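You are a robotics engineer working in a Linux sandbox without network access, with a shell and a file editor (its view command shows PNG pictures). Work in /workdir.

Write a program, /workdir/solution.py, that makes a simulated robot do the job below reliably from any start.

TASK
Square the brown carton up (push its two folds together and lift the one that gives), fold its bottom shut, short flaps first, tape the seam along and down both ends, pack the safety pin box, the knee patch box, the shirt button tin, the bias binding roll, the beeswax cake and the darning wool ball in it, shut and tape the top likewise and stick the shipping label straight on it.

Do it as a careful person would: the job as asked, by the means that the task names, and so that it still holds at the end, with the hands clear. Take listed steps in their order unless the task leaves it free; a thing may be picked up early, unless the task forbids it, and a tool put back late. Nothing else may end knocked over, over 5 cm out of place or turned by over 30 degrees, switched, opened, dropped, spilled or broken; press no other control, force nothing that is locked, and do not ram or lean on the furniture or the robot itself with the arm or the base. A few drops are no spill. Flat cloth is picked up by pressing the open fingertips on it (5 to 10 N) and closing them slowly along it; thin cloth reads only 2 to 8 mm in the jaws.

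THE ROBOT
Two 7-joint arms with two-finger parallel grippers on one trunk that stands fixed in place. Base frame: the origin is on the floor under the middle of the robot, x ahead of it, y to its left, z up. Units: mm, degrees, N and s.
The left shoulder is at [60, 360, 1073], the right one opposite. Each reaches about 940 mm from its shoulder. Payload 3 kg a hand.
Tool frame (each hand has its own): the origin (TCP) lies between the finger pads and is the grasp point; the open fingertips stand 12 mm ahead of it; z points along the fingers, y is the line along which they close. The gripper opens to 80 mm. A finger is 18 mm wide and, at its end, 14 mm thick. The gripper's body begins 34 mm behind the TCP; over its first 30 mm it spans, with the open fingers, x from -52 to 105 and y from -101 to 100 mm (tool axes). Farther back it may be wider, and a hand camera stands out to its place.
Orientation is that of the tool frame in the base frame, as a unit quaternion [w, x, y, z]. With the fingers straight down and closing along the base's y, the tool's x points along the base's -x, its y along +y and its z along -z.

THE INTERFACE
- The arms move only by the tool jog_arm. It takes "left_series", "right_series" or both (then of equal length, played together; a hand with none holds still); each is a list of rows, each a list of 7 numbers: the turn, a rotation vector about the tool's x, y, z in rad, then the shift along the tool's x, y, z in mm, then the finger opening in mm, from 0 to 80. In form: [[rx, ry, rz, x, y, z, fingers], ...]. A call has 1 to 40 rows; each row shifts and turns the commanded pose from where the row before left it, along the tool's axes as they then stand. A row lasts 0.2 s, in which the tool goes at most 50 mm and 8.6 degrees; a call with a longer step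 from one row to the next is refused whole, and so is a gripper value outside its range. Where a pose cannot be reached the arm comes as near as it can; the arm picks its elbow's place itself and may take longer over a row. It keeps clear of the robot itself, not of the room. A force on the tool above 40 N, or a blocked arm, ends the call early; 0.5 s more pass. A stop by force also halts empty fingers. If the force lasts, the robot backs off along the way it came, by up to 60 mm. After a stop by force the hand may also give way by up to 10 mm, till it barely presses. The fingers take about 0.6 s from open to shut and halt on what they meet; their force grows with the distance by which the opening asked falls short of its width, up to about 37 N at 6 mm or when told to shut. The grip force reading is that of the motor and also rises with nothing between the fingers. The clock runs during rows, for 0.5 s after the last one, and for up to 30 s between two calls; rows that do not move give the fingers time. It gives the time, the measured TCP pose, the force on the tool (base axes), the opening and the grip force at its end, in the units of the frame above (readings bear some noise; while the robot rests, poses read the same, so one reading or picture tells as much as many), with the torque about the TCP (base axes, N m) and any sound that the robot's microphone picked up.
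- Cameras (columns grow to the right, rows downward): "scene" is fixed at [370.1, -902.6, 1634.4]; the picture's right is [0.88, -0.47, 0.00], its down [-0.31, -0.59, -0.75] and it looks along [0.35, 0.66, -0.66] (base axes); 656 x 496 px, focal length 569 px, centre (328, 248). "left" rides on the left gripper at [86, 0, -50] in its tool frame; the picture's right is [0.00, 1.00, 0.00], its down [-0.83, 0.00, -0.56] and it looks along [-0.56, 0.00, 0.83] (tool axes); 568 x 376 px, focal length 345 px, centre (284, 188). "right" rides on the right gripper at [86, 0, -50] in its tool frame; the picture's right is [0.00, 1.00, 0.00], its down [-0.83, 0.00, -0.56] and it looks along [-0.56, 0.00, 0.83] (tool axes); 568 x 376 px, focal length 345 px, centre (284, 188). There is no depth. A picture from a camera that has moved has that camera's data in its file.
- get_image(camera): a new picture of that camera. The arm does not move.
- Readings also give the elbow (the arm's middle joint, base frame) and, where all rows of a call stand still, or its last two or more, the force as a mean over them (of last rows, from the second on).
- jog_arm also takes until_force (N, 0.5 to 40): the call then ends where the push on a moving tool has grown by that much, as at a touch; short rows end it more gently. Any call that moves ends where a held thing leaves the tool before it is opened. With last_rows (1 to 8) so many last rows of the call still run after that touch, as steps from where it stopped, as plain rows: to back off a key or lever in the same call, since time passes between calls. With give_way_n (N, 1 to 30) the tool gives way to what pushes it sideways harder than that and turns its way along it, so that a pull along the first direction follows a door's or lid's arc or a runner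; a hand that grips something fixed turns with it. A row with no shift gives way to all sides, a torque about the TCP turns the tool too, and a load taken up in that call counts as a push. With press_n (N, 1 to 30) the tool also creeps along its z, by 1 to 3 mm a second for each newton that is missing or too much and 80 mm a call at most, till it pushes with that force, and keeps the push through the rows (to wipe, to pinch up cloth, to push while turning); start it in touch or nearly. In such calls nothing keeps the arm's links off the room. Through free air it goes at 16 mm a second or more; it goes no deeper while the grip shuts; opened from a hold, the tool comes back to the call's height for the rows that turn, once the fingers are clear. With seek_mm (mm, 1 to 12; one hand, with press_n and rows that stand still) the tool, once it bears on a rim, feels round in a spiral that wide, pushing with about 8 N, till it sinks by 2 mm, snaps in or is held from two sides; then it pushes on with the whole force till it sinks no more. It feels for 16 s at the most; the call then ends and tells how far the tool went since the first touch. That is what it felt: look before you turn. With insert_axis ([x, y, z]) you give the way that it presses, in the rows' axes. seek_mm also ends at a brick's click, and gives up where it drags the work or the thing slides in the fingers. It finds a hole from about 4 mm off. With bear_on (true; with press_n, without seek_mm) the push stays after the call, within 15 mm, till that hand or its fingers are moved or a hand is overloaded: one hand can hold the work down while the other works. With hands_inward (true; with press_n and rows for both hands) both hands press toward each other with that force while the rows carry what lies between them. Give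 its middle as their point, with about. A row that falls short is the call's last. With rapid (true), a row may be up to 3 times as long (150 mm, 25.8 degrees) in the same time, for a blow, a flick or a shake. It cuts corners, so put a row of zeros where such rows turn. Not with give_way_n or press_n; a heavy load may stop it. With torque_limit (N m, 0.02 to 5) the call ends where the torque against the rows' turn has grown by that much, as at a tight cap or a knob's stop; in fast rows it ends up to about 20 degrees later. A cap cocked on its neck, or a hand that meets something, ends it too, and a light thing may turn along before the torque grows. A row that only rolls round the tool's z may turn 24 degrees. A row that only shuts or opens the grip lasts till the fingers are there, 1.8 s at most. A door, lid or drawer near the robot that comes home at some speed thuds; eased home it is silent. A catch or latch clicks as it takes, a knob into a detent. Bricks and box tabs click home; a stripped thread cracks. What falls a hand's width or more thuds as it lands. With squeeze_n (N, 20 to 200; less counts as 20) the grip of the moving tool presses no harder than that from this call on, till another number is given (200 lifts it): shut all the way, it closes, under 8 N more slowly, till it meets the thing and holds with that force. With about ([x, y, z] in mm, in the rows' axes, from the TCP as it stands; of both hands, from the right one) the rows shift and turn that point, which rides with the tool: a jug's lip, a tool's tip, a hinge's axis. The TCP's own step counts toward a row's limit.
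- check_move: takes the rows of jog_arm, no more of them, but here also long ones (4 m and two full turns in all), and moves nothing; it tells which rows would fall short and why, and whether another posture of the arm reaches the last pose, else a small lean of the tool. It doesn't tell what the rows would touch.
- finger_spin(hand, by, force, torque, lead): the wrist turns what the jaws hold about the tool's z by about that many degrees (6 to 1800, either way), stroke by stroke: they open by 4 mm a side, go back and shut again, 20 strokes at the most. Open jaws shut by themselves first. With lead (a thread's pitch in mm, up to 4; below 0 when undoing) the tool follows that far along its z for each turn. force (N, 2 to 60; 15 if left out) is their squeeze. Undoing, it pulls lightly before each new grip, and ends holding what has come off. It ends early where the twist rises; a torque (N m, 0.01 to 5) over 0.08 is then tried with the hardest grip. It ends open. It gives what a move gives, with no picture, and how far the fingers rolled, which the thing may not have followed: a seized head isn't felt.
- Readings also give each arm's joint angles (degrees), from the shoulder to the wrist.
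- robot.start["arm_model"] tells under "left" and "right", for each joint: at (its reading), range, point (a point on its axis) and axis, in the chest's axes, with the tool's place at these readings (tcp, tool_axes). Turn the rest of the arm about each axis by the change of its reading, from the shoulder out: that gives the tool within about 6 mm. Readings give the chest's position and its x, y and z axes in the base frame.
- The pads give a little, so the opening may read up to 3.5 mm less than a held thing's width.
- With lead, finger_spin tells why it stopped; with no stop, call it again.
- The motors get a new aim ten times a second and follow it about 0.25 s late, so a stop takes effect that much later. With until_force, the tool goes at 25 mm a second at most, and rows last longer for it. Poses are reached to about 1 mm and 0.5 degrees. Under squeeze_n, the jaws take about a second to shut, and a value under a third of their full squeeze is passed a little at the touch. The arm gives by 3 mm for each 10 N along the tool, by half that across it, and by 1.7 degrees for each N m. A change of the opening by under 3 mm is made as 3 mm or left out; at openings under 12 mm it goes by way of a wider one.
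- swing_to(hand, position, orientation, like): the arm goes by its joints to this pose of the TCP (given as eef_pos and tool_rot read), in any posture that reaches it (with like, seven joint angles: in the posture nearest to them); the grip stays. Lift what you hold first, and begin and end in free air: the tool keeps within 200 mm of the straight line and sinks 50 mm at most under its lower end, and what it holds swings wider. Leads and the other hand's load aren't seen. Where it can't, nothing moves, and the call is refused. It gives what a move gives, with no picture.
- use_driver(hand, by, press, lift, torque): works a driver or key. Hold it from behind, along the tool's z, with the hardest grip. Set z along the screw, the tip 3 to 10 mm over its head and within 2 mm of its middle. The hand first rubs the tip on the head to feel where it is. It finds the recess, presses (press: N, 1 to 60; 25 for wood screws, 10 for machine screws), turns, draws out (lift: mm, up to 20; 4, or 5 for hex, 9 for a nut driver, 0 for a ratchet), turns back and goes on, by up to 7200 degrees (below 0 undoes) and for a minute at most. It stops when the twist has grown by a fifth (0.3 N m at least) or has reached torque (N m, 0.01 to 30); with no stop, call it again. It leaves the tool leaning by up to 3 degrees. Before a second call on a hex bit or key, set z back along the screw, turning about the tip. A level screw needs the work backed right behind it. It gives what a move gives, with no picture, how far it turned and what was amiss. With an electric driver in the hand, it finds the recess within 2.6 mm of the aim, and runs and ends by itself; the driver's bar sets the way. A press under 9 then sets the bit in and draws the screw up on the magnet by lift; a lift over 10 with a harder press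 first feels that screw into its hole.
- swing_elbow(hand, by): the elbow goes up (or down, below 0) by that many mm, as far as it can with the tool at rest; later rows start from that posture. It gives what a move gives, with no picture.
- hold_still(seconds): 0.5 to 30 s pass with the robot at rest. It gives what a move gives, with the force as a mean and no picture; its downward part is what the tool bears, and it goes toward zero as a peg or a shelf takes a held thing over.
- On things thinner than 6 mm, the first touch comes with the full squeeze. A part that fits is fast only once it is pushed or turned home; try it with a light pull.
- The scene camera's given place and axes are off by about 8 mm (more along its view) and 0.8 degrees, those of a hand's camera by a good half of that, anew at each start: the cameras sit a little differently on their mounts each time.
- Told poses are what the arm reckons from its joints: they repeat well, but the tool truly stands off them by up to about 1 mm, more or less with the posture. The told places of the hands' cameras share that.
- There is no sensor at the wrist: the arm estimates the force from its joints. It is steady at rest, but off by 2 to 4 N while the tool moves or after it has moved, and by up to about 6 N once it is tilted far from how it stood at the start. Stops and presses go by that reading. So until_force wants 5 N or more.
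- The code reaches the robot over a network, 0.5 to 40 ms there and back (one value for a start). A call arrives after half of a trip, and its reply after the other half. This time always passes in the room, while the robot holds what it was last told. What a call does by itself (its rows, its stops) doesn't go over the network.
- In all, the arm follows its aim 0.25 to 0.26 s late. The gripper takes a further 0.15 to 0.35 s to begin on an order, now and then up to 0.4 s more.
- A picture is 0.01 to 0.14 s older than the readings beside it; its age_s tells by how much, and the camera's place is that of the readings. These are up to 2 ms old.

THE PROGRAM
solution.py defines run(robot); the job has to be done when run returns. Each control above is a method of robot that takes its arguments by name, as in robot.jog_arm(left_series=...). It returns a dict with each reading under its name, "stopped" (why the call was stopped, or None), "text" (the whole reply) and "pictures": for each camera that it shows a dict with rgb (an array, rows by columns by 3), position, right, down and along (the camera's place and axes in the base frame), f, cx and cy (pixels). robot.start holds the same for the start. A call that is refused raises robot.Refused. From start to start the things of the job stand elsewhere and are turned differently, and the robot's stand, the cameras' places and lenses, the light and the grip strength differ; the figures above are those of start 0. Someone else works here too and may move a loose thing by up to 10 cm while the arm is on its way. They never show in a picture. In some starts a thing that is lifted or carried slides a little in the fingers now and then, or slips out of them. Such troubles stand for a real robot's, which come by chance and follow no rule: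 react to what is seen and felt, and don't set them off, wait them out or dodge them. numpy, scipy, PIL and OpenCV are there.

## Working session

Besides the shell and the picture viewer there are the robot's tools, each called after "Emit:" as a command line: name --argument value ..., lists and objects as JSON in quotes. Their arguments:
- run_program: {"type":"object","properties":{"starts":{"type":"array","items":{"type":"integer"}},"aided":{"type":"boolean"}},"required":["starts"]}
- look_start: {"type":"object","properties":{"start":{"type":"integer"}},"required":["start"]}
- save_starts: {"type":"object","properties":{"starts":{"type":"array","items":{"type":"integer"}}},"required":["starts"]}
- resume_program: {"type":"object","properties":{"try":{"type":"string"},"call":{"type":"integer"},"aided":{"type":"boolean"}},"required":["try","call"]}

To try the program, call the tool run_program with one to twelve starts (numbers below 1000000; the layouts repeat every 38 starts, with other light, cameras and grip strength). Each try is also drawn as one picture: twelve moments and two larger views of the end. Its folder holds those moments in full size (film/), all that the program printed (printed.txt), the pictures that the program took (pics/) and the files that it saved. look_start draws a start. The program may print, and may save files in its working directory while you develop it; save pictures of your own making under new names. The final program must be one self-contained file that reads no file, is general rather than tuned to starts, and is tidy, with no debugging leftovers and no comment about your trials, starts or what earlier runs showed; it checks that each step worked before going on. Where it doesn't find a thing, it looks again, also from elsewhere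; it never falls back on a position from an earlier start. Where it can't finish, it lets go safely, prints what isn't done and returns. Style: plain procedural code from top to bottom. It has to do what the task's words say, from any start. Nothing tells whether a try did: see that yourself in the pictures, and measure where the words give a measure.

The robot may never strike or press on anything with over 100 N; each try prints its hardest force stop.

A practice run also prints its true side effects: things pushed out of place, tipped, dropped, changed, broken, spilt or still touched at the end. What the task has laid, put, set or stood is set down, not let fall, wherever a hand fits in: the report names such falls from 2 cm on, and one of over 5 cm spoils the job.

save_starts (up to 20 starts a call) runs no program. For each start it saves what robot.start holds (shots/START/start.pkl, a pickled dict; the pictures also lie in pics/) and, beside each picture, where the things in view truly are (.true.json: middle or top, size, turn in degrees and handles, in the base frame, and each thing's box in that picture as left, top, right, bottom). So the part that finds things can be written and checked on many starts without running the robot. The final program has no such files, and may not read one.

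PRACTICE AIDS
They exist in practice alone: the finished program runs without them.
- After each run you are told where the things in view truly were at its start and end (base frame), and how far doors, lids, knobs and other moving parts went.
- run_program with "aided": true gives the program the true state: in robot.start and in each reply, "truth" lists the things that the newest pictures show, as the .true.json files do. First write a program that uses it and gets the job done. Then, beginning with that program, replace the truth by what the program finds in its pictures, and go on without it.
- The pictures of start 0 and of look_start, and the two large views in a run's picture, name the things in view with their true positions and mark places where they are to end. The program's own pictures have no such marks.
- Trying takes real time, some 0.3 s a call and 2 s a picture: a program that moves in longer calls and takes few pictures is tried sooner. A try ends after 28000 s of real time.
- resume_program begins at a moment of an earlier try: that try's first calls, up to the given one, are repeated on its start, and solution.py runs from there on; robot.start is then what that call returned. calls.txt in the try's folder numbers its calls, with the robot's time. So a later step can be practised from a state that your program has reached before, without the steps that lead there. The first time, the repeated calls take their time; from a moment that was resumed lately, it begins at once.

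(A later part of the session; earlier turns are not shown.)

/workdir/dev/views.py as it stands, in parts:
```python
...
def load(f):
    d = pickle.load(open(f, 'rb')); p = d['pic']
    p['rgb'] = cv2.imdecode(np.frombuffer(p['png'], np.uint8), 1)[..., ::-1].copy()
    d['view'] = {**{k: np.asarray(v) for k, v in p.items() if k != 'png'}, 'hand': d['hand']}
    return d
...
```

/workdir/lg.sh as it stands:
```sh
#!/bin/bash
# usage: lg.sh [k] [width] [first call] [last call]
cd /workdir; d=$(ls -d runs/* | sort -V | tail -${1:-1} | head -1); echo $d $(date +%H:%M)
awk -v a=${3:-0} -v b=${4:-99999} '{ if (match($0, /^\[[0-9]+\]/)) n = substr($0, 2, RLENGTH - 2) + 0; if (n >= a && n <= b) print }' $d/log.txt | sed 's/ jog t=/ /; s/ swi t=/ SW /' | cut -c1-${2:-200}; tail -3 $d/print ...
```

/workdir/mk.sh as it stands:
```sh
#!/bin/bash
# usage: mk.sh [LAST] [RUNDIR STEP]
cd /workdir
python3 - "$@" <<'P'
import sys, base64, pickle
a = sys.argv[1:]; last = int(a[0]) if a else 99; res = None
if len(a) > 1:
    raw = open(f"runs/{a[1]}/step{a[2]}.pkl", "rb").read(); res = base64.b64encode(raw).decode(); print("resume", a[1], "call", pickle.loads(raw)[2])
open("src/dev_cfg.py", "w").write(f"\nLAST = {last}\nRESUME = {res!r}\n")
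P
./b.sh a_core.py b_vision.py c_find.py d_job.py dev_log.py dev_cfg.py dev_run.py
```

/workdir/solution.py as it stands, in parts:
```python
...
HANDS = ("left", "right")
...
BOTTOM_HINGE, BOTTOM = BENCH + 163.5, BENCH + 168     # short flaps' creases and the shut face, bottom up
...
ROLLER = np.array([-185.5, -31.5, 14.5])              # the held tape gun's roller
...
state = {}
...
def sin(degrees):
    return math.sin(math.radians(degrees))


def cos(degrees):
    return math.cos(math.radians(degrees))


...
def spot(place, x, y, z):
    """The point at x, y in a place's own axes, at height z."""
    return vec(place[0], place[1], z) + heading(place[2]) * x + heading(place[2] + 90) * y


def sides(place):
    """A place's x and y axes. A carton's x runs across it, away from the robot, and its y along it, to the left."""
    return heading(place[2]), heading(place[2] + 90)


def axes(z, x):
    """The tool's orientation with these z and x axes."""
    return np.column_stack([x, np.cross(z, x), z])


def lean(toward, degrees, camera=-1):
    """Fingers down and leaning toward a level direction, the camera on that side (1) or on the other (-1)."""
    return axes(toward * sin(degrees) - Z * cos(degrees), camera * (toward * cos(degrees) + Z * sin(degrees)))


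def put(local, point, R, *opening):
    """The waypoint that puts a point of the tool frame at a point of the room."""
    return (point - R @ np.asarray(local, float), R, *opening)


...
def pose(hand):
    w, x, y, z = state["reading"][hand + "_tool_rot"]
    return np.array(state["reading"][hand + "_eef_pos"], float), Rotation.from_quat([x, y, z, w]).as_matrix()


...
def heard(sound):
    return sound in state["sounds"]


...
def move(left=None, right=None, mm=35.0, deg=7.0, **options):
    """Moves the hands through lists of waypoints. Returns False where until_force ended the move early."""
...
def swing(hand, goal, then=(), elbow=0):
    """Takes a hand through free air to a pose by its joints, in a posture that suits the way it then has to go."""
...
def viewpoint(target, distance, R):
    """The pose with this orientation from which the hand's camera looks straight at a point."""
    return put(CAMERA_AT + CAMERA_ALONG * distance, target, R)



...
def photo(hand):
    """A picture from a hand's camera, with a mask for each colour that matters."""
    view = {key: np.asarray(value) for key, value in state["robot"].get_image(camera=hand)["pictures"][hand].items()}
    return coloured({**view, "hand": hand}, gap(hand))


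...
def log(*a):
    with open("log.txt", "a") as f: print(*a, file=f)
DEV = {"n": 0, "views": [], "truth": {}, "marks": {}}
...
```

```bash
cd /workdir && ./lg.sh 1 230 93 140; cat runs/071_start8/printed.txt | tail -20; ls runs/071_start8 runs/071_start8/film
```

```text
runs/071_start8 02:45
[93] find_carton:578 photo right C[533, -25, 1001]/-80/90 
   fit bottom up [619.1 -10.9   4.2] -> [610.1 -10.1   9.6] shear 89.8 share 0.99 
==== 3 taping the bottom call 93 cpu 2 [610.1 -10.1   9.6]
[94] take_gun:920 SW 202 |l 607,61,1062.9 F=1.6,2.5,13.3 g=35.0 |r 687,-359,1114.2 F=0.8,0.7,-1.8 g=80.0 q=1,12,-1,96,0,72,-6 C[533, -25, 1001]/-80/90 
[95] find_again:513 photo right C[533, -25, 1001]/-80/90 
   find tape gun [ 729.4 -337.     6.2] [0.89, 0.53, 0.43] true ([729.0, -338.0, 909.0], 7.0)
[96] take_gun:922 205 |l 607,61,1062.9 F=1.7,2.3,13.2 g=35.0 |r 687,-360,993.9 F=1.0,0.7,-1.9 g=50.0 C[533, -25, 1001]/-80/90 
[97] take_gun:923 206 |l 607,61,1062.9 F=0.1,3.4,14.3 g=35.0 |r 687,-360,923.3 F=0.4,-1.7,-1.2 g=50.0 C[533, -25, 1001]/-80/90 
[98] take_gun:924 208 |l 607,61,1062.9 F=1.5,2.4,13.2 g=35.0 |r 686,-360,923.0 F=-0.1,-1.6,-1.0 g=22.0 C[533, -25, 1001]/-80/90 
[99] take_gun:927 210 |l 607,61,1062.9 F=0.5,2.8,13.5 g=35.0 |r 686,-360,1144.2 F=0.9,-0.3,-6.1 g=22.0 C[533, -25, 1001]/-80/90 
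[100] tape_seam:950 218 |l 607,62,1062.9 F=2.1,2.7,11.9 g=35.0 |r 629,-209,1276.2 F=1.0,1.3,-6.1 g=22.0 C[533, -25, 1001]/-80/90 
[101] tape_seam:951 220 |l 607,62,1062.9 F=1.6,2.7,13.1 g=35.0 |r 623,-175,1188.2 F=0.7,1.7,-5.7 g=22.0 C[533, -25, 1001]/-80/90 
[102] tape_seam:952 221 |l 607,62,1062.9 F=1.4,3.3,12.7 g=35.0 |r 620,-154,1188.4 F=1.6,-1.0,-5.7 g=22.0 C[533, -25, 1001]/-80/90 
[103] tape_seam:953 222 |l 607,62,1062.9 F=0.5,4.5,13.2 g=35.0 |r 619,-148,1187.8 F=2.1,-5.2,-4.9 g=22.0 C[533, -25, 1002]/-80/90 
[104] tape_seam:954 228 |l 607,62,1062.9 F=1.5,3.1,12.0 g=35.0 |r 608,-90,1250.1 F=1.0,-1.0,-0.2 g=22.0 <heard: rip, rip, rip, rip> C[533, -25, 1001]/-80/90 
[105] tape_seam:960 229 |l 606,62,1095.6 F=1.0,2.1,-0.8 g=35.8 C[533, -25, 1001]/-80/90 
[106] tape_seam:961 232 |l 560,500,1278.3 F=0.4,1.6,0.1 g=35.8 C[533, -25, 1001]/-80/90 
[107] tape_seam:962 SW 236 |l 560,500,1278.6 F=0.4,1.0,0.2 g=35.8 q=24,-26,-34,118,-11,60,-6 C[533, -25, 1001]/-80/90 
[108] tape_seam:963 243 |r 556,219,1191.3 F=0.6,0.4,0.8 g=22.0 <heard: rip, rip, rip, rip, rip, rip> C[533, -24, 1002]/-80/90 
[109] tape_seam:966 246 |r 546,278,1091.2 F=0.5,2.7,-0.1 g=22.0 C[533, -25, 1001]/-80/90 
[110] tape_seam:967 250 |l 599,3,1079.6 F=0.5,0.9,-1.2 g=19.8 C[533, -25, 1001]/-80/90 
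[111] tape_seam:968 252 |l 598,4,1060.9 F=0.4,1.1,0.0 g=19.8 C[533, -25, 1001]/-80/90 
[112] bear_down:788 252 |l 598,4,1060.9 F=-0.2,1.6,5.9 g=19.8 C[533, -25, 1001]/-80/90 
[113] bear_down:788 253 |l 599,4,1060.8 F=-0.5,2.0,9.3 g=19.8 C[533, -25, 1001]/-80/90 
[114] bear_down:788 254 |l 599,4,1060.8 F=-1.1,2.4,12.6 g=19.8 C[533, -25, 1001]/-80/90 
[115] tape_seam:970 257 |l 600,3,1060.9 F=0.8,1.3,12.1 g=19.8 |r 542,291,1083.4 F=-0.8,6.4,-6.2 g=22.0 <heard: rip> C[534, -25, 1001]/-80/90 
[116] tape_seam:971 259 |l 600,3,1060.9 F=1.2,0.6,12.8 g=19.8 |r 547,268,1090.1 F=0.4,4.0,-6.6 g=22.0 <heard: rip> C[534, -26, 1001]/-80/90 
[117] tape_seam:973 260 |l 600,3,1060.9 F=1.3,0.6,12.6 g=19.8 |r 547,270,1089.9 F=0.8,1.7,-6.2 g=22.0 C[534, -26, 1001]/-80/90 
[118] tape_seam:974 261 |l 598,3,1079.6 F=0.1,1.2,-1.4 g=19.8 |r 547,270,1089.8 F=0.9,1.6,-6.4 g=22.0 C[533, -26, 1001]/-80/90 
[119] tape_seam:975 266 |l 560,501,1277.5 F=-1.1,1.2,-1.5 g=19.8 |r 547,270,1090.1 F=1.5,2.3,-6.2 g=22.0 C[533, -26, 1001]/-80/90 
[120] tape_seam:977 268 |r 552,240,1130.7 F=1.9,0.9,-7.2 g=22.0 C[533, -26, 1001]/-80/90 
[121] tape_seam:977 269 |r 555,225,1144.0 F=1.1,1.7,-6.4 g=22.0 C[533, -26, 1001]/-80/90 
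[122] tape_seam:977 270 |r 557,209,1156.0 F=1.1,0.2,-6.6 g=22.0 C[533, -26, 1001]/-80/90 
[123] tape_seam:977 272 |r 560,192,1164.7 F=0.5,0.6,-7.4 g=22.0 C[533, -26, 1001]/-80/90 
[124] tape_seam:977 273 |r 564,174,1173.1 F=0.7,0.5,-6.6 g=22.0 C[534, -30, 1001]/-80/90 
[125] tape_seam:977 274 |r 567,155,1178.8 F=1.8,1.0,-6.7 g=22.0 C[536, -37, 1001]/-81/90 
[126] tape_seam:977 276 |r 570,136,1182.7 F=1.5,2.8,-6.4 g=22.0 C[537, -43, 1001]/-80/90 
TROUBLE the tape was not cut ['tape_bottom:1104', 'tape_seam:980']
[127] run:1228 photo scene C[537, -43, 1001]/-80/90 
[128] run:1228 photo left C[537, -43, 1001]/-80/90 
[129] run:1228 photo right C[537, -43, 1001]/-80/90 
TROUBLE in taping the bottom the tape was not cut
TROUBLE in taping the bottom the tape was not cut
runs/071_start8:
calls.txt
film
film.png
log.txt
pics
printed.txt
solution.py
step2.pkl
step3.pkl
truth.pkl
views

runs/071_start8/film:
00_54s.png
01_67s.png
02_84s.png
03_100s.png
04_113s.png
05_137s.png
06_152s.png
07_186s.png
08_206s.png
09_232s.png
10_273s.png
11_276s.png
```

```bash
cd /workdir && cat dev/dry.py; tail -30 runs/062_start8/printed.txt | cut -c1-220
```

```text
import sys, glob, pickle, time; sys.path.insert(0, '/workdir/dev')
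import kin, caps as CP, layouts as LY
exec("".join(open('/workdir/src/' + f).read() for f in ('a_core.py', 'b_vision.py', 'c_find.py', 'd_job.py')))
np.set_printoptions(precision=0, suppress=True, linewidth=200)
def grid(xs, ys, zs): return block(np.linspace(*xs), np.linspace(*ys), np.linspace(*zs))
HANDPTS = np.vstack([grid((-18, 18, 2), (-101, 101, 9), (-107, -34, 3)), grid((-52, -27, 2), (-20, 20, 2), (-80, -44, 2)), block([72], (-13, 13), (-49, -81)), block([105], (-13, 13), (-62, -81))])
GUNPTS = np.vstack([GUN_ROLL[::2], GUN_ROLLER[::2], GUN_HANDLE]); GUNPTS = np.column_stack([-45 - GUNPTS[:, 0], GUNPTS[:, 1] + 18, 43.5 - GUNPTS[:, 2]])
def layout(s):
    T = LY.things(s)
    for f in glob.glob(f'/workdir/runs/0[67]*_start{s}/truth.pkl'): T.update(pickle.load(open(f, 'rb')))
    if 'order tray' not in T:
        P = np.array([T[i]['centre'][:2] for i in ITEMS]); u = np.linalg.svd(P - P.mean(0))[2][0]
        T['order tray'] = dict(centre=[*P.mean(0), 887], yaw=yaw_of(u), size=[300, 200, 14])
    lb = T.get('shipping label') or dict(centre=[655, -575, 955], yaw=-90); T['shipping label'] = lb
    if 'teal tape gun' not in T: T['teal tape gun'] = dict(centre=[lb['centre'][0] + 65, lb['centre'][1] + 150, 909], yaw=0)
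    if 'brown carton' not in T: g = T['teal tape gun']['centre']; T['brown carton'] = dict(centre=[g[0] - 40, g[1] + 355, 885], yaw=-90)
    if 'label feeder' not in T: T['label feeder'] = dict(centre=[*spot((*lb['centre'][:2], lb['yaw'] + 90), 26, 0, 0)[:2], 917.5], yaw=lb['yaw'], size=[120, 118, 75])
    return T
class Fake:
    Refused = RuntimeError
    def __init__(self, s, T):
        self.start = pickle.load(open('/workdir/shots/0/start.pkl', 'rb')); self.s = s; self.T = T; self.log = {}
        self.q = {h: np.array(self.start[h + '_joint angles']) for h in HANDS}; self.cmd = {h: kin.fk(h, self.q[h])[:2] for h in HANDS}; self.g = {h: 80 for h in HANDS}
        self.obs = {n: (vec(*t['centre'][:2], t['yaw']), np.array(t['size'][:2]) / 2, t['centre'][2] + t['size'][2] / 2) for n, t in T.items() if 'size' in t and 'carton' not in n and 'gun' not in n and n != 'shipping label'}
        g = T['teal tape gun']; g = vec(*g['centre'][:2], g['yaw'])
        for n, (x, y, hx, hy, top) in {'gun roll': (36.6, 9, 54, 54, 938), 'gun handle': (-94, -18, 60, 11, 927), 'gun nose': (115, -25, 38, 38, 935)}.items(): self.obs[n] = (vec(*spot(g, x, y, 0)[:2], g[2]), vec(hx, hy), top)
    def who(self):
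        f = sys._getframe(1); w = []
        while f:
            if f.f_code.co_filename == '<string>' and f.f_code.co_name not in ('move', 'swing', 'fingers', 'park', 'both', 'need', 'set_elbow', '<listcomp>'): w.append(f"{f.f_code.co_name}:{f.f_lineno - OFF}")
            f = f.f_back
        return w[0] + '@' + w[-1].split(':')[0][:8]
    def note(self, kind, v, extra=''):
        k = (self.w, kind)
        if k not in self.log or v < self.log[k][0]: self.log[k] = (v, extra)
    def judge(self, moving, carton=False):
        gun = state.get('holding') == 'gun'
        C = {h: CP.caps(h, self.q[h], gun and h == 'right') for h in HANDS}
        d, a, b = CP.clear(C['left'], C['right'], True); self.note('arms', d + 5, a + '/' + b)
        for h in moving:
            r = kin.M[h]['range']; sl = np.minimum(self.q[h] - r[:, 0], r[:, 1] - self.q[h]); self.note('slack ' + h[0], sl.min() * 2, f'j{sl.argmin() + 1} {self.q[h]}')
            p, R = self.cmd[h]; P, rad, nm = CP.pts({k: v for k, v in C[h].items() if k not in ('body', 'cam', 'fing', 'handle', 'roll')})
            H = np.vstack([HANDPTS] + ([GUNPTS] if gun and h == 'right' and R[2, 2] > -.95 else [])); P = np.vstack([P, p + H @ R.T]); rad = np.r_[rad, np.zeros(len(H))]; nm = np.r_[nm, ['hand'] * len(HANDPTS), ['gun'] * (len(H) - len(HANDPTS))]
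            z = np.where(P[:, 0] + rad > state.get('edge', 0), P[:, 2] - rad - BENCH, 999); self.note('obs ' + h[0], z.min(), 'bench/' + nm[z.argmin()])
            P = np.vstack([P, p + block([0], (-50, 50), [12]) @ R.T]) if carton else P; rad = np.r_[rad, np.zeros(len(P) - len(rad))]; nm = np.r_[nm, ['tip'] * (len(P) - len(nm))]
            for n, (pl, half, top) in {**self.obs, **(state.get('cbox', {}) if carton else {})}.items():
                if 'gun' in n and (gun or 'gun' in self.w) or n == state.get('item') or n in state.get('gone', ()): continue
                L = (P[:, :2] - pl[:2]) @ np.array(sides(pl))[:, :2].T
                hd = np.linalg.norm(L, axis=1) - half[0] if n == 'gun roll' or half[0] == half[1] else np.linalg.norm(np.maximum(np.abs(L) - half, 0), axis=1) + np.minimum((np.abs(L) - half).max(1), 0)
                vz = P[:, 2] - top; dd = np.where((hd > 0) & (vz > 0), np.hypot(hd, vz), np.maximum(hd, vz)) - rad; self.note('obs ' + h[0], dd.min(), n + '/' + nm[dd.argmin()])
    def reply(self):
        r = {'stopped': None, 'text': ''}
        for h in HANDS:
            x, y, z, w = Rotation.from_matrix(self.cmd[h][1]).as_quat()
            r.update({h + '_eef_pos': self.cmd[h][0], h + '_tool_rot': [w, x, y, z], h + '_ft_force': [0, 0, 14], h + '_finger_gap': self.g[h], h + '_joint angles': self.q[h]})
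        return r
    def jog_arm(self, **kw):
        self.w = self.who(); hs = [h for h in HANDS if h + '_series' in kw]; n = len(kw[hs[0] + '_series'])
        for i in range(n):
            for h in hs:
                row = kw[h + '_series'][i]; p, R = self.cmd[h]; self.cmd[h] = p + R @ row[3:6], R @ Rotation.from_rotvec(row[:3]).as_matrix(); self.g[h] = row[6]
                self.q[h], e, a = kin.ik(h, *self.cmd[h], self.q[h], 25, 1.0); self.note('REACH ' + h[0], 20 - 10 * max(e, a), str(self.q[h]))
            if i % 3 == 0 or i == n - 1: self.judge(hs)
        if VERB and any(v in self.w for v in VERB): print('  ', self.w, *[f"{h[0]} {self.cmd[h][0]} q{self.q[h]} e{arm_shape(h, self.q[h], self.cmd[h])[2]:.0f}" for h in hs])
        return self.reply()
    def swing_to(self, hand, position, orientation, like):
        self.w = self.who(); w, x, y, z = orientation; self.cmd[hand] = np.array(position), Rotation.from_quat([x, y, z, w]).as_matrix()
        q0 = self.q[hand]; q1, e, a = kin.ik(hand, *self.cmd[hand], like); goal = self.cmd[hand]; w0 = self.w; self.w = 'SW ' + w0
        for k in np.linspace(0, 1, 9)[1:-1]:
            self.q[hand] = q0 + (q1 - q0) * k; self.cmd[hand] = kin.fk(hand, self.q[hand])[:2]; self.judge([hand], True)
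        self.q[hand] = q1; self.cmd[hand] = goal; self.w = w0; self.note('REACH ' + hand[0], 20 - 10 * max(e, a), str(self.q[hand])); self.judge([hand])
        if VERB and any(v in self.w for v in VERB): print('  ', self.w, 'swing', hand[0], self.cmd[hand][0], self.q[hand], round(arm_shape(hand, self.q[hand], self.cmd[hand])[2]))
        return self.reply()
OFF = sum(len(open('/workdir/src/' + f).readlines()) for f in ('a_core.py', 'b_vision.py', 'c_find.py'))
def need(c, why):
    if not c and 'posture' in why: r = state['robot']; r.w = r.who(); print('NO POSTURE', r.s, r.w); raise Trouble(why)
def heard(s): return True
def photo(h): return None
def find_carton(guess, form, hands):
    C = carton_parts(form, {'flat': 2, 'lying': 32, 'sleeve': 32}.get(form, 90), state['flaps'] if form == 'open' else [88 * (form in ('shut', 'bottom up'))] * 4).reshape(-1, 3); lo, hi = C.min(0), C.max(0)
    state['cbox'] = {'CARTON': (vec(*spot(guess, *(lo + hi)[:2] / 2, 0)[:2], guess[2]), (hi - lo)[:2] / 2, BENCH + hi[2])}
    return np.array(guess, float), {'flat': 2, 'lying': 32, 'sleeve': 32}.get(form, 90)
def find_again(name, hand):
    if name in ITEMS: state['gone'] = state.get('gone', ()) + (name,)
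    return state[name]
def survey():
    T = state['robot'].T
    for n, m in (('tray', 'order tray'), ('tape gun', 'teal tape gun'), ('label', 'shipping label'), *[(i, i) for i in ITEMS]): state[n] = vec(*T[m]['centre'][:2], T[m]['yaw'] + 90 * (n == 'label'))
    c = T['brown carton']; c = vec(*c['centre'][:2], c['yaw']); g = T['teal tape gun']['centre'][0]
    state['edge'] = EDGE.get(state['robot'].s, min(585, round((T['shipping label']['centre'][0] - 99 - 35) / 50) * 50 + 35))
    for h in HANDS: park(h)
    return vec(*spot(c, 75, 0, 0)[:2], c[2] + 90)
EDGE = pickle.load(open('/workdir/dev/edges.pkl', 'rb')) if glob.glob('/workdir/dev/edges.pkl') else {}
def one(s):
    T = layout(s)
    if any(n not in T for n in ('teal tape gun', 'order tray', 'brown carton', 'shipping label', *ITEMS)): print('skip', s); return s, {}
    r = Fake(s, T); begin(r)
    try: [step() for _, step in STEPS]
    except Trouble: pass
    w = working_place(); print(s, state['edge'], w, packing_place(w), end=';  '); return s, r.log
if __name__ == '__main__':
    from multiprocessing import Pool
    starts = eval(sys.argv[1]); limit = float(sys.argv[2]); VERB = sys.argv[3:]; out = {}
    for s, lg in Pool(2).map(one, starts):
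        for k, (v, extra) in lg.items(): out.setdefault(k, []).append((v, s, extra))
    for k, L in out.items():
        bad = sorted(x for x in L if x[0] < limit)
        if bad and not ('feeder' in bad[0][2] and bad[0][0] > 2): print(f"{k[0]:26s}{k[1]:9s} {bad[0][0]:5.0f} {bad[0][2]}  {len(bad)}: {[b[1] for b in bad[:5]]}")
```

```bash
cd /workdir && ls runs/062_start8 runs/061_start8; for r in 062 061 031; do echo == $r; tail -25 runs/${r}_start8/log.txt | cut -c1-220; done; grep -n "def \|snap" runs/062_start8/solution.py | tail -30
```

```text
runs/061_start8:
calls.txt
film
film.png
log.txt
pics
printed.txt
solution.py
states.pkl

runs/062_start8:
calls.txt
film
film.png
log.txt
pics
printed.txt
solution.py
states.pkl
== 062
[285]  t=618 |l 631,-54,989.8 e=0.1/0.1 F=0.7,1.2,0.2 g=20.2 |r 621,245,1082.5 e=0.6/0.5 F=1.2,1.2,-7.4 g=22.0
[286]  t=620 |l 631,-55,989.8 e=0.1/0.1 F=0.7,1.6,0.9 g=20.2 |r 621,229,1092.3 e=0.8/0.2 F=2.4,1.3,-6.6 g=22.0 <heard: snap>
[288]  t=623 |l 631,-54,989.8 e=0.1/0.1 F=0.7,1.4,0.3 g=20.2 |r 620,332,1068.8 e=1.2/0.1 F=2.5,1.1,-7.3 g=22.0
   carton : [717.0, 20.0, 927.0] yaw -89.0 tilt 90 BTFk=90 BWk=91 FTF=90 LTF=90 LW=89 RTF=90 RW=89 
[289]  t=628 |l 578,501,1248.1 e=2.7/0.1 F=0.9,0.1,-1.5 g=20.2 |r 620,333,1069.1 e=1.2/0.1 F=2.1,1.1,-8.0 g=22.0
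[290]  t=634 |l 578,501,1247.4 e=3.1/0.2 F=0.9,0.7,-1.9 g=20.2 |r 628,-222,1221.5 e=1.7/0.4 F=1.2,1.6,-6.1 g=22.0
   elbows [62.2, 300.8, 1394.1] [85.9, -469.1, 1379.9] [-50.1, -20.8, 28.1, 119.3, 22.2, 57.2, -29.9] [69.3, -26.3, -49.8, 135.4, -147.9, 40.2, -51.8]
[291]  t=638 |l 669,236,1029.3 e=1.8/0.4 F=0.6,2.8,1.4 g=20.2 |r 628,-222,1221.2 e=2.0/0.3 F=1.6,0.5,-7.2 g=22.0
[293] swing t=639 |l 669,235,1029.2 e=1.8/0.4 F=0.9,1.3,0.7 g=20.2 |r 628,-220,1222.4 e=0.6/0.3 F=2.3,0.2,-7.2 g=22.0
   wanted [  66.  -24.  -46.  135. -147.   39.  -50.] got [  65.2  -24.1  -46.2  134.8 -147.3   38.5  -50. ] -20
   elbows [258.9, 494.9, 1293.8] [82.0, -455.0, 1385.1] [-52.5, 40.2, 67.2, 101.0, -0.2, 66.2, -97.0] [65.2, -24.1, -46.2, 134.8, -147.3, 38.5, -50.0]
[294]  t=646 |l 670,235,1029.1 e=1.8/0.4 F=0.0,1.9,0.4 g=20.2 |r 689,-364,1183.0 e=0.7/0.3 F=1.1,-0.4,-6.4 g=22.0
   elbows [258.9, 494.9, 1293.8] [218.0, -445.9, 1346.0] [-52.6, 40.2, 67.2, 101.0, -0.2, 66.1, -97.0] [126.4, -25.1, -112.6, 84.9, -23.1, 85.3, 6.5]
[295]  t=649 |l 669,236,1029.2 e=1.8/0.4 F=-0.3,1.8,0.0 g=20.2 |r 689,-363,944.0 e=0.6/0.5 F=0.0,0.1,-4.3 g=22.0
[296]  t=650 |l 669,235,1029.1 e=1.9/0.4 F=-0.4,1.7,-0.1 g=20.2 |r 689,-363,923.9 e=0.9/0.5 F=0.8,1.3,-4.9 g=22.0
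   carton down: [717.0, 20.0, 927.0] yaw -89.0 tilt 90 BBFk=90 BTFk=90 BWk=91 FBF=90 FTF=90 LBF=90 LTF=90 LW=89 RTF=90 RW=89 
   gun  [('teal tape gun', {'centre': [732.0, -339.0, 909.0], 'yaw': 7.0, 'tilt': 0})]
[298]  t=652 |l 670,235,1029.1 e=1.8/0.4 F=-0.1,2.1,0.5 g=20.2 |r 689,-364,1053.1 e=1.2/0.0 F=1.2,-1.4,-1.4 g=50.0
   carton laid: [717.0, 20.0, 927.0] yaw -89.0 tilt 90 BBFk=90 BTFk=90 BWk=91 FBF=90 FTF=90 LBF=90 LTF=90 LW=89 RW=89 
   gun  [('teal tape gun', {'centre': [733.0, -340.0, 909.0], 'yaw': 7.0, 'tilt': 0})]
[300]  t=658 |l 670,236,1028.8 e=2.2/0.4 F=1.8,2.3,-0.1 g=20.2 |r 559,-504,1056.5 e=0.8/0.3 F=1.5,0.7,-3.6 g=50.0
   elbows [258.9, 494.9, 1293.8] [4.1, -607.0, 1279.1] [-52.6, 40.2, 67.2, 101.0, -0.2, 66.1, -97.0] [58.3, -51.0, -84.0, 140.0, -149.9, 11.8, -83.5]
[302]  t=664 |l 669,235,1029.4 e=1.7/0.4 F=1.5,2.0,0.5 g=20.2 |r 575,-450,1043.9 e=0.4/0.2 F=-0.4,-0.7,-2.6 g=50.0
   elbows [258.9, 494.9, 1293.8] [79.0, -585.0, 1309.1] [-52.5, 40.2, 67.2, 101.0, -0.2, 66.1, -97.0] [74.4, -46.3, -72.7, 137.7, -80.1, 62.4, 85.3]
{'name': 'label feeder', 'centre': [694.0, -505.0, 917.0], 'size': [120.0, 118.0, 75.0], 'yaw': -89.0, 'tilt': 0, 'foot_top_z': [880.0, 955.0]} {'name': 'shipping label', 'centre': [669.0, -505.0, 955.0], 'size': [76.0, 
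== 061
[265]  t=598 |l 691,306,1045.8 e=0.4/0.4 F=1.6,1.9,0.3 g=40.2 |r 622,252,1089.4 e=1.8/0.4 F=2.4,0.7,-6.9 g=22.0
   carton : [716.0, 26.0, 927.0] yaw -89.0 tilt 90 BTFk=90 BWk=91 FTF=90 LTF=90 LW=89 RTF=90 RW=89 
[266]  t=600 |l 691,306,1045.8 e=0.4/0.4 F=1.5,1.9,0.1 g=40.2 |r 623,230,1098.1 e=1.5/0.3 F=3.4,0.3,-6.6 g=22.0
   carton : [716.0, 26.0, 927.0] yaw -89.0 tilt 90 BTFk=90 BWk=91 FTF=90 LTF=90 LW=89 RTF=90 RW=89 
[267]  t=601 |l 691,306,1045.8 e=0.4/0.4 F=1.8,2.1,0.1 g=40.2 |r 623,211,1103.9 e=1.5/0.3 F=2.9,1.6,-7.8 g=22.0
   carton : [716.0, 26.0, 927.0] yaw -89.0 tilt 90 BTFk=90 BWk=91 FTF=90 LTF=90 LW=89 RTF=90 RW=89 
[268]  t=602 |l 691,306,1045.8 e=0.4/0.4 F=1.7,2.1,0.0 g=40.2 |r 624,192,1107.9 e=2.0/0.2 F=1.8,3.5,-3.8 g=22.0
   carton : [716.0, 25.0, 927.0] yaw -89.0 tilt 90 BTFk=90 BWk=91 FTF=90 LTF=90 LW=89 RTF=90 RW=89 
[269]  t=603 |l 691,306,1045.8 e=0.4/0.4 F=1.8,2.1,-0.1 g=40.2 |r 623,173,1109.2 e=1.4/0.3 F=1.8,3.2,-2.1 g=22.0
   carton : [717.0, 14.0, 927.0] yaw -89.0 tilt 90 BTFk=90 BWk=91 FTF=90 LTF=90 LW=89 RTF=90 RW=89 
[270]  t=604 |l 691,306,1045.9 e=0.4/0.4 F=1.5,1.8,-0.1 g=40.2 |r 623,152,1107.7 e=0.7/0.1 F=1.6,2.9,-2.9 g=22.0
   carton : [717.0, -3.0, 928.0] yaw -89.0 tilt 90 BTFk=90 BWk=91 FTF=90 LTF=90 LW=89 RTF=90 RW=89 
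[272]  t=608 |l 691,306,1045.7 e=0.3/0.4 F=1.4,2.6,0.5 g=40.2 |r 624,180,1223.0 e=2.0/0.4 F=2.3,-0.9,-7.7 g=22.0 <heard: snap>
[274] wait t=611 |l 691,306,1045.8 e=0.3/0.4 F=1.4,2.6,0.6 g=40.2 |r 624,180,1222.7 e=1.7/0.3 F=2.0,-0.7,-7.6 g=22.0
[276]  t=614 |l 691,306,1045.7 e=0.6/0.4 F=1.0,2.5,0.4 g=40.2 |r 626,9,1243.3 e=1.3/0.3 F=2.3,1.8,-6.7 g=22.0
[278]  t=615 |l 677,212,1017.0 e=1.2/0.8 F=0.7,2.9,-0.3 g=40.2 |r 626,9,1243.2 e=1.3/0.2 F=1.6,1.8,-6.7 g=22.0
[280]  t=616 |l 666,173,1016.3 e=0.6/0.3 F=0.0,1.6,-0.1 g=40.2 |r 626,9,1243.2 e=1.3/0.2 F=0.7,1.6,-7.1 g=22.0
== 031
[93]  t=180 |l 634,13,1061.3 e=7.3/0.5 F=-1.1,3.2,10.9 g=39.5 |r 605,303,1173.2 e=3.7/0.8 F=0.5,3.6,-5.9 g=22.0
[94]  t=181 |l 634,13,1061.3 e=7.3/0.5 F=-1.0,2.9,10.8 g=39.5 |r 604,301,1173.1 e=4.1/0.9 F=0.2,5.3,-6.5 g=22.0
[95]  t=182 |l 634,13,1061.3 e=7.3/0.6 F=-1.0,2.7,10.8 g=39.5 |r 604,300,1174.4 e=3.8/1.0 F=0.3,5.6,-6.7 g=22.2 <heard: rip>
[96]  t=182 |l 634,13,1061.3 e=7.3/0.6 F=-0.8,2.7,10.8 g=39.5 |r 605,298,1173.5 e=3.9/1.0 F=0.5,5.8,-6.7 g=22.5
[97]  t=183 |l 634,13,1061.3 e=7.3/0.6 F=-0.9,2.4,10.7 g=39.5 |r 604,296,1174.0 e=4.4/1.0 F=1.0,6.8,-6.5 g=22.8
[98]  t=184 |l 634,13,1061.3 e=7.3/0.6 F=-0.6,1.3,10.6 g=39.5 |r 604,294,1173.8 e=4.1/1.2 F=0.5,6.5,-6.3 g=23.0
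[99]  t=184 |l 634,13,1061.3 e=7.3/0.6 F=-0.6,1.9,10.5 g=39.5 |r 605,292,1173.7 e=4.1/1.1 F=1.0,5.9,-6.4 g=23.2
[100]  t=185 |l 634,13,1061.3 e=7.3/0.6 F=-0.5,1.4,10.4 g=39.5 |r 604,290,1173.5 e=4.4/1.1 F=0.4,6.0,-5.8 g=23.5 <heard: rip>
a 107.5
[101]  t=187 |l 634,13,1061.3 e=7.3/0.6 F=-0.9,1.2,11.1 g=39.5 |r 604,290,1151.5 e=3.8/1.0 F=-0.4,5.4,-5.2 g=23.5 <heard: rip>
   carton : [557.0, 19.0, 1001.0] yaw -87.0 tilt 90 BBFk=90 BWk=91 FBF=90 FTF=0 RBF=90 RW=89 
[102]  t=189 |l 634,13,1061.3 e=7.3/0.6 F=-0.5,1.3,10.4 g=39.5 |r 604,289,1126.2 e=3.8/1.1 F=0.6,5.4,-5.7 g=23.5
   carton down: [556.0, 19.0, 1001.0] yaw -87.0 tilt 90 BBFk=90 BWk=91 FBF=90 FTF=0 RBF=90 RTF=1 RW=89 
   gun  [('teal tape gun', {'centre': [624.0, 232.0, 1104.0], 'yaw': -81.0, 'tilt': 92})]
   elbows [274.0, 328.0, 1317.2] [175.0, -110.0, 1249.0] [-8.5, 30.8, 50.0, 89.1, -24.5, 71.2, -41.3] [71.1, 43.5, -19.7, 72.0, -95.1, 51.2, -118.9]
[104]  t=190 |l 634,13,1061.3 e=7.3/0.5 F=-0.5,1.5,10.4 g=39.5 |r 606,269,1146.7 e=2.9/0.8 F=0.6,5.3,-6.8 g=23.5
[105]  t=191 |l 634,12,1061.3 e=7.3/0.5 F=-0.6,1.2,10.3 g=39.5 |r 607,251,1163.5 e=2.8/0.6 F=1.0,5.6,-6.5 g=23.5 <heard: snap>
[106]  t=193 |l 634,13,1061.3 e=7.3/0.5 F=-0.4,0.8,10.3 g=39.5 |r 606,276,1162.3 e=2.8/0.4 F=1.8,0.3,-7.1 g=23.5
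[107]  t=194 |l 634,13,1061.3 e=7.3/0.5 F=-0.6,1.0,10.4 g=39.5 |r 606,291,1162.6 e=2.5/0.5 F=0.6,0.3,-6.4 g=23.5
[108]  t=195 |l 634,13,1061.3 e=7.3/0.5 F=-0.4,1.0,10.3 g=39.5 |r 605,306,1162.2 e=2.9/0.5 F=0.0,0.1,-6.5 g=23.5
[109]  t=197 |l 634,13,1061.3 e=7.3/0.5 F=-0.3,1.4,10.0 g=39.5 |r 604,321,1162.1 e=3.0/0.4 F=0.5,1.2,-6.7 g=23.5
[110]  t=198 |l 634,13,1061.3 e=7.3/0.5 F=-0.1,0.8,10.0 g=39.5 |r 603,336,1162.7 e=2.4/0.5 F=0.2,0.7,-7.7 g=23.5
[111]  t=199 |l 634,13,1061.2 e=7.2/0.5 F=-0.5,1.0,10.4 g=39.5 |r 602,350,1162.6 e=2.7/0.4 F=1.3,1.9,-7.4 g=23.5
[112]  t=201 |l 634,13,1061.2 e=7.2/0.5 F=-0.7,1.3,10.4 g=39.5 |r 600,370,1124.8 e=32.2/11.0 F=1.7,0.9,-6.5 g=23.5 <right hand out of reach, approached as far as the arm can: row 10 (row 10: the arm is stretched; short b
   carton abort: [556.0, 18.0, 1001.0] yaw -87.0 tilt 90 BBFk=90 BWk=91 FBF=90 FTF=0 RBF=90 RTF=1 RW=89 
45:def split(R, h):
50:def join(s): return Rot.from_rotvec(s[:3]).as_matrix() @ rot(Z, s[3]) @ DOWN
51:def densify(start, grip, way, mm, deg, h="right"):
72:def to_rows(start, poses):
79:def report(tag=""):
90:def log(*a):
93:def move(left=None, right=None, mm=40.0, deg=8.0, tag="", **kw):
116:def swing(h, p, R, like=None):
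122:def picture(cam):
127:def truth(r=None):
134:def view_pose(eye, target, down_hint):
141:def lean(d, t, cam=-1):
145:def at(point, R, local):
148:def carton(tag="", r=None):
154:def wait(s):
157:def sind(a): return math.sin(math.radians(a))
158:def cosd(a): return math.cos(math.radians(a))
159:def on_flap(hinge, inward, r, phi, R, local=(0, 0, 12), extra=0.0):
163:def look_truth(tag=""):
165:def run(robot):
168:def check(tag="", **ways):
175:def elbows(): log("   elbows", S["r"]["left_elbow"], S["r"]["right_elbow"], S["r"]["left_joint angles"], S["r"]["right_joint angles"])
176:def gun(tag="", r=None):
179:def shot(tag):
183:def swivel(h, q):
187:def posture(h, p, R, q, psi):
196:def set_elbow(h, psi, step=30):
203:def go(robot):
206:    def G(a, h, beta): return at(B(a, 0, h), tool(l, e * cosd(beta) + Z * sind(beta)), vec(-185.5, -31.5, 14.5))
220:        if "snap" in S["r"]["text"]: break
```

```bash
cd /workdir && sed -n 200,235p runs/062_start8/solution.py; grep -n "" runs/062_start8/log.txt | sed -n 1,22p | cut -c1-200; grep -n "Your\|true\|side" runs/062_start8/printed.txt | head
```

```text
        log("   wanted", q.round(0), "got", joints(h), round(swivel(h, joints(h))))
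RESUME = ("055_start8", 262)
C = vec(639, 25, 971.5); e = rot(Z, .9) @ Y; l = rot(Z, .9) @ X
def go(robot):
    begin(robot)
    B = lambda a, b, h: C + e * a + l * b + Z * (h + 3.5)
    def G(a, h, beta): return at(B(a, 0, h), tool(l, e * cosd(beta) + Z * sind(beta)), vec(-185.5, -31.5, 14.5))
    move(right=[G(100, 25, 30)], deg=4); elbows(); log(swivel("right", joints("right")), swivel("left", joints("left")))
    set_elbow("right", 80, 20)
    move(right=[G(108, 11, 10)], deg=4); elbows()
    R = lean(l, 20, -1); R1 = lean(X, 25, -1)
    move(left=[(vec(580, 500, 1250), R1, 20)]); set_elbow("left", 15)
    move(left=[(vec(600, 300, 1250), R1), (vec(620, 60, 1220), R1), at(B(-80, 0, 120), R, (0, 0, 12)), at(B(-80, 0, 25), R, (0, 0, 12))]); elbows(); log(swivel("right", joints("right")), swivel("left", joints("left")))
    picture("scene")
    move(left=[at(B(-80, 0, -8), R, (-9, 0, 12))], mm=4, until_force=9); carton("anchored")
    move(right=[G(113.5 - 1 + 13 * sind(t), -1 + 12 * cosd(t), 20) for t in (0, 30, 60, 90)], mm=4); carton()
    for a in (124, 122, 120): move(right=[G(a, -3, 20)])
    move(right=[G(a, -52, 20)], mm=4); shot("down"); elbows()
    for beta in (36, 42, 48, 54):
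        move(right=[G(a, -52, beta)], deg=2)
        if "snap" in S["r"]["text"]: break
    picture("scene")
    move(right=[G(140, -52, 40), G(145, 0, 20)], mm=8); carton()
    move(left=[at(B(-80, 0, 120), R, (0, 0, 12)), (vec(620, 60, 1220), R1), (vec(600, 300, 1250), R1), (vec(580, 500, 1250), R1)])
    move(right=[G(140, 50, 20), G(0, 70, 45), G(-230, 60, 85)]); elbows()
    move(left=[(vec(690, 450, 1150), DOWN), view_pose(vec(700, 330, 1020), vec(640, 140, 950), Z)]); picture("left")
    set_elbow("right", -20); elbows()
    c = vec(732, -340, 0); gx = rot(Z, 7) @ X; gy = np.cross(Z, gx)
    Rg = tool(-Z, -gx); Q = c - gx * 45 - gy * 18 + Z * 923.5
    move(right=[(Q + Z * 260, Rg)], deg=6); elbows()
    move(right=[(Q + Z * 20, Rg)], mm=25)
    move(right=[(Q, Rg)], mm=5); shot("down")
    move(right=[(None, None, 50)] * 3 + [(Q + Z * 130, Rg)]); shot("laid")
    L = vec(669, -505, 955)
    move(right=[view_pose(L + vec(-120, 0, 200), L, -X)]); picture("right"); elbows()
    move(right=[view_pose(L + vec(-170, 120, 90), L - X * 30, Z)]); picture("right"); elbows()
1:[263]  t=583 |l 618,560,1149.2 e=1.8/0.4 F=1.9,2.2,0.5 g=40.2 |r 622,270,1119.2 e=1.9/0.9 F=0.9,0.3,-7.0 g=22.0
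2:   elbows [188.2, 487.9, 1345.0] [301.2, -187.0, 1209.0] [-60.6, 20.8, 35.8, 86.7, 23.7, 94.1, 63.6] [22.0, 56.9, 58.2, 76.2, -140.7, 81.6, -131.7]
3:-45.77581960549667 -13.216742635981173
4:[264] swing t=584 |l 618,560,1149.2 e=1.8/0.4 F=2.1,2.5,0.5 g=40.2 |r 620,270,1119.8 e=0.5/0.3 F=2.3,0.6,-7.5 g=22.0
5:   wanted [  32.   48.   39.   75. -127.   74. -126.] got [  32.6   47.6   38.5   75.2 -126.8   73.9 -126. ] -28
6:[265] swing t=586 |l 618,560,1149.1 e=1.8/0.4 F=1.9,2.5,0.5 g=40.2 |r 621,270,1119.8 e=0.3/0.2 F=1.2,0.7,-7.1 g=22.0
7:   wanted [  48.   43.   15.   74. -113.   65. -122.] got [  47.4   42.5   14.8   74.1 -113.6   65.  -122.1] -10
8:[266] swing t=587 |l 618,560,1149.1 e=1.9/0.4 F=1.7,2.5,0.1 g=40.2 |r 621,270,1119.8 e=0.5/0.3 F=2.3,0.7,-6.0 g=22.0
9:   wanted [  65.   42.  -12.   73. -100.   56. -119.] got [  65.    42.4  -12.1   73.2  -99.5   55.2 -119.7] 8
10:[267] swing t=589 |l 618,560,1149.2 e=1.8/0.4 F=1.8,2.3,-0.1 g=40.2 |r 621,270,1119.4 e=0.7/0.1 F=2.1,-0.3,-6.9 g=22.0
11:   wanted [  80.   47.  -36.   73.  -85.   46. -119.] got [  79.3   47.   -35.4   73.1  -85.3   46.2 -119. ] 25
12:[268] swing t=590 |l 618,560,1149.2 e=1.9/0.4 F=1.6,2.3,-0.4 g=40.2 |r 621,270,1120.2 e=0.5/0.1 F=1.8,0.2,-7.2 g=22.0
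13:   wanted [  90.   56.  -57.   74.  -68.   36. -122.] got [  89.6   54.8  -55.2   73.8  -69.4   36.8 -121. ] 43
14:[269] swing t=591 |l 618,560,1149.2 e=1.8/0.4 F=1.2,2.7,-0.4 g=40.2 |r 621,270,1119.9 e=0.5/0.3 F=1.6,-1.1,-6.7 g=22.0
15:   wanted [  97.   66.  -73.   76.  -46.   27. -129.] got [  96.    65.1  -71.    75.4  -49.1   28.8 -127.9] 60
16:[270] swing t=592 |l 618,560,1149.2 e=1.8/0.4 F=1.2,2.5,-0.4 g=40.2 |r 621,270,1120.2 e=0.3/0.2 F=2.7,0.3,-6.6 g=22.0
17:   wanted [ 100.   80.  -86.   79.  -16.   21. -145.] got [  99.5   77.7  -84.4   78.1  -20.1   21.8 -142.7] 78
18:[271]  t=594 |l 618,560,1149.4 e=1.8/0.4 F=0.7,2.7,0.1 g=40.2 |r 620,310,1050.0 e=0.9/0.8 F=1.7,0.5,-3.5 g=22.0
19:   elbows [188.2, 487.9, 1345.0] [122.0, -41.2, 1102.0] [-60.6, 20.8, 35.8, 86.7, 23.7, 94.1, 63.6] [93.3, 81.6, -77.9, 65.0, -25.9, 29.7, -155.8]
20:[272]  t=597 |l 579,499,1249.1 e=1.8/0.4 F=1.6,1.5,-1.1 g=20.2 |r 620,310,1049.6 e=0.4/0.8 F=2.1,0.6,-3.3 g=22.0
21:[273] swing t=598 |l 580,500,1250.1 e=0.1/0.2 F=0.4,1.9,-0.7 g=20.2 |r 620,310,1049.6 e=0.5/0.8 F=1.9,1.5,-3.6 g=22.0
22:   wanted [-55. -22.  32. 119.  24.  58. -31.] got [-53.7 -21.2  31.1 118.5  23.7  58.2 -30.9] 14
```

View /workdir/runs/071_start8/film.png

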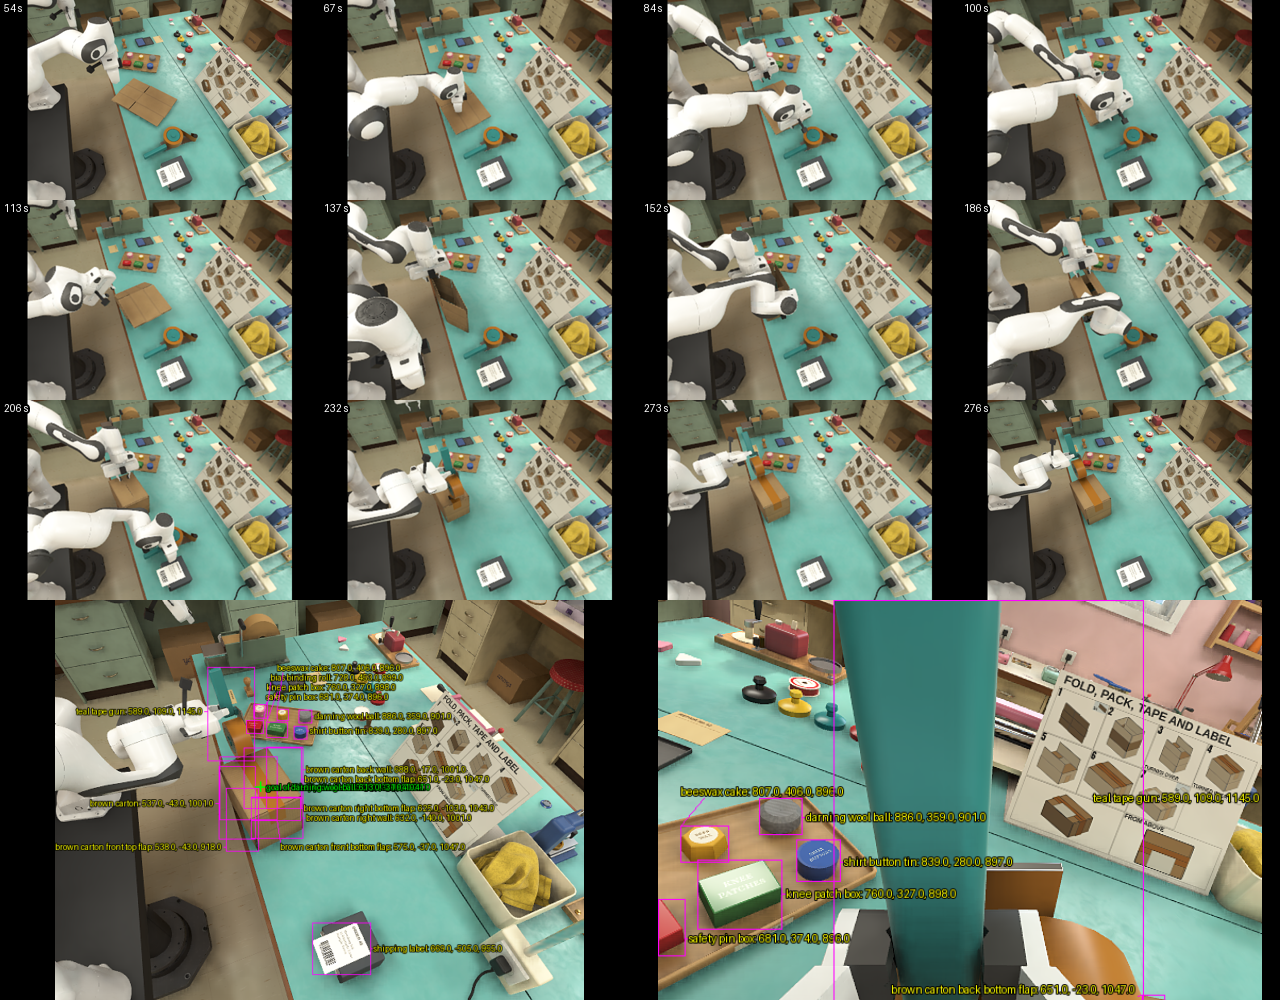

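```bash
cd /workdir && cat dev/views.py; ls runs/071_start8/views; python3 - <<'P'
import pickle, cv2, numpy as np
d = pickle.load(open('runs/071_start8/views/095.pkl','rb'))
im = cv2.imdecode(np.frombuffer(d['pic']['png'], np.uint8), 1)
cv2.imwrite('/tmp/g.png', cv2.resize(im, None, fx=2, fy=2, interpolation=cv2.INTER_CUBIC))
P
```

```text
import pickle, glob, sys, cv2, numpy as np
def load(f):
    d = pickle.load(open(f, 'rb')); p = d['pic']
    p['rgb'] = cv2.imdecode(np.frombuffer(p['png'], np.uint8), 1)[..., ::-1].copy()
    d['view'] = {**{k: np.asarray(v) for k, v in p.items() if k != 'png'}, 'hand': d['hand']}
    return d
def sheet(ims, cols=3, scale=1.0, path='/tmp/m.png'):
    h, w = int(376 * scale), int(568 * scale)
    ims = [cv2.resize(i, (w, h), interpolation=cv2.INTER_AREA) for i in ims]
    ims += [np.zeros_like(ims[0])] * (-len(ims) % cols)
    cv2.imwrite(path, np.vstack([np.hstack(ims[i:i + cols]) for i in range(0, len(ims), cols)])[..., ::-1])
if __name__ == '__main__':
    run = glob.glob(f'/workdir/runs/{sys.argv[1]}*')[0]; want = [int(v) for v in sys.argv[4:]]
    ds = [load(f) for f in sorted(glob.glob(run + '/views/*.pkl')) if not want or int(f[-7:-4]) in want]
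    sheet([cv2.putText(d['view']['rgb'].copy(), str(d['n']), (5, 25), 0, .8, (255, 0, 255), 2) for d in ds], int(sys.argv[2]), float(sys.argv[3]))
064.pkl
065.pkl
093.pkl
095.pkl
127.pkl
128.pkl
129.pkl
```

View /tmp/g.png

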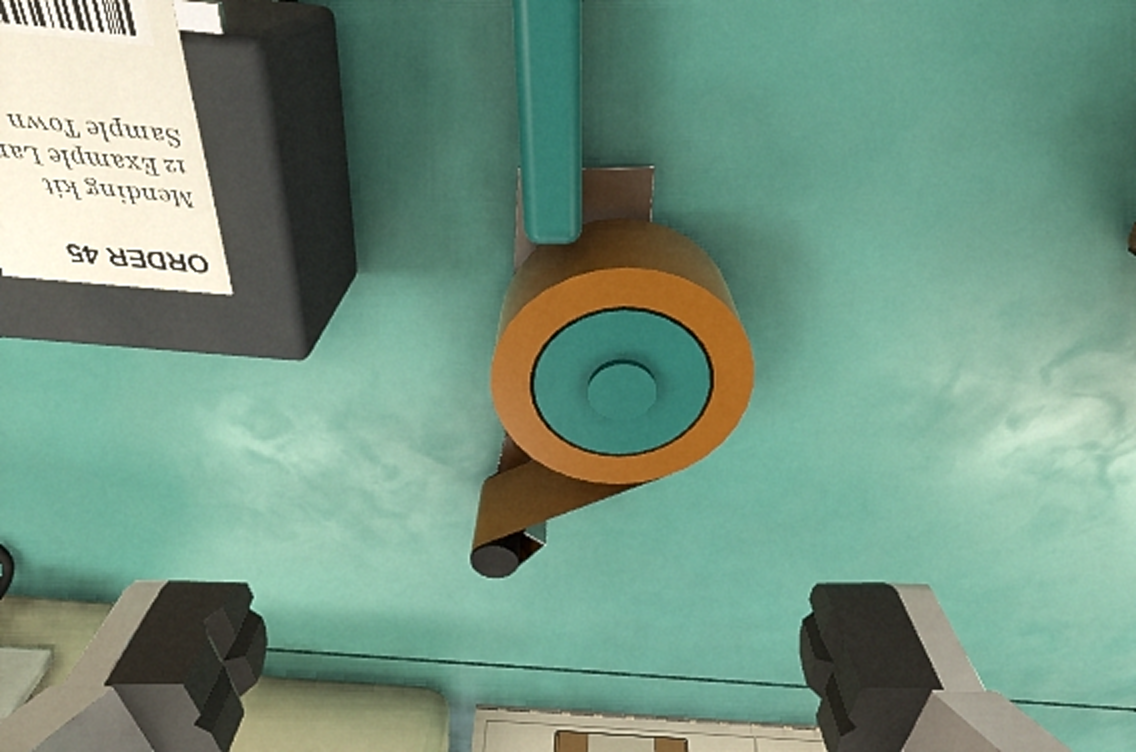

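```bash
cd /workdir && cat b.sh && cat > ex.sh <<'E'
#!/bin/bash
# usage: ex.sh FILE RUNDIR STEP CALL   (FILE in dev/, defines experiment())
cd /workdir; ./mk.sh 99 $2 $3 >/dev/null
cat dev/$1 >> solution.py
cat >> solution.py <<P

STEPS = [("x", lambda: None)] * $3 + [("experiment", lambda: (DEV.update(n=$4), state.update(aim={h: pose(h) for h in HANDS}), experiment()))]
P
python3 -m py_compile solution.py
E
chmod +x ex.sh; cat > dev/x1.py <<'E'

def experiment():
    box, top = state["box"], BOTTOM
    across, along = sides(box)
    def roller(a, h, pitch):
        return put(ROLLER, spot(box, 0, a, top + h), axes(across, along * cos(pitch) + Z * sin(pitch)))
    state["aim"]["right"] = roller(123, -52, 20); state["opening"].update(right=0, left=20)
    move(right=[roller(130, -52, 20)], mm=3)
    move(right=[roller(131, -74, 20)], mm=4)
    for pitch in range(36, 64, 4):
        move(right=[roller(131, -74, pitch)], deg=2); log(pitch)
        if heard("snap"): break
    else:
        move(right=[roller(131, -84, pitch)], mm=3)
    move(right=[roller(150, -74, 35), roller(150, 0, 35)], mm=8)
    move(right=[roller(140, 60, 35), roller(0, 70, 50), roller(-170, 70, 70)])
    swing("left", viewpoint(spot(box, 0, 113, top - 40), 260, lean(-along, 25)))
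    photo("left")
E
./ex.sh x1.py 071_start8 3 119
```

```text
#!/bin/bash
cd /workdir/src; cat "$@" > /workdir/solution.py; python3 -m py_compile /workdir/solution.py && echo built
```

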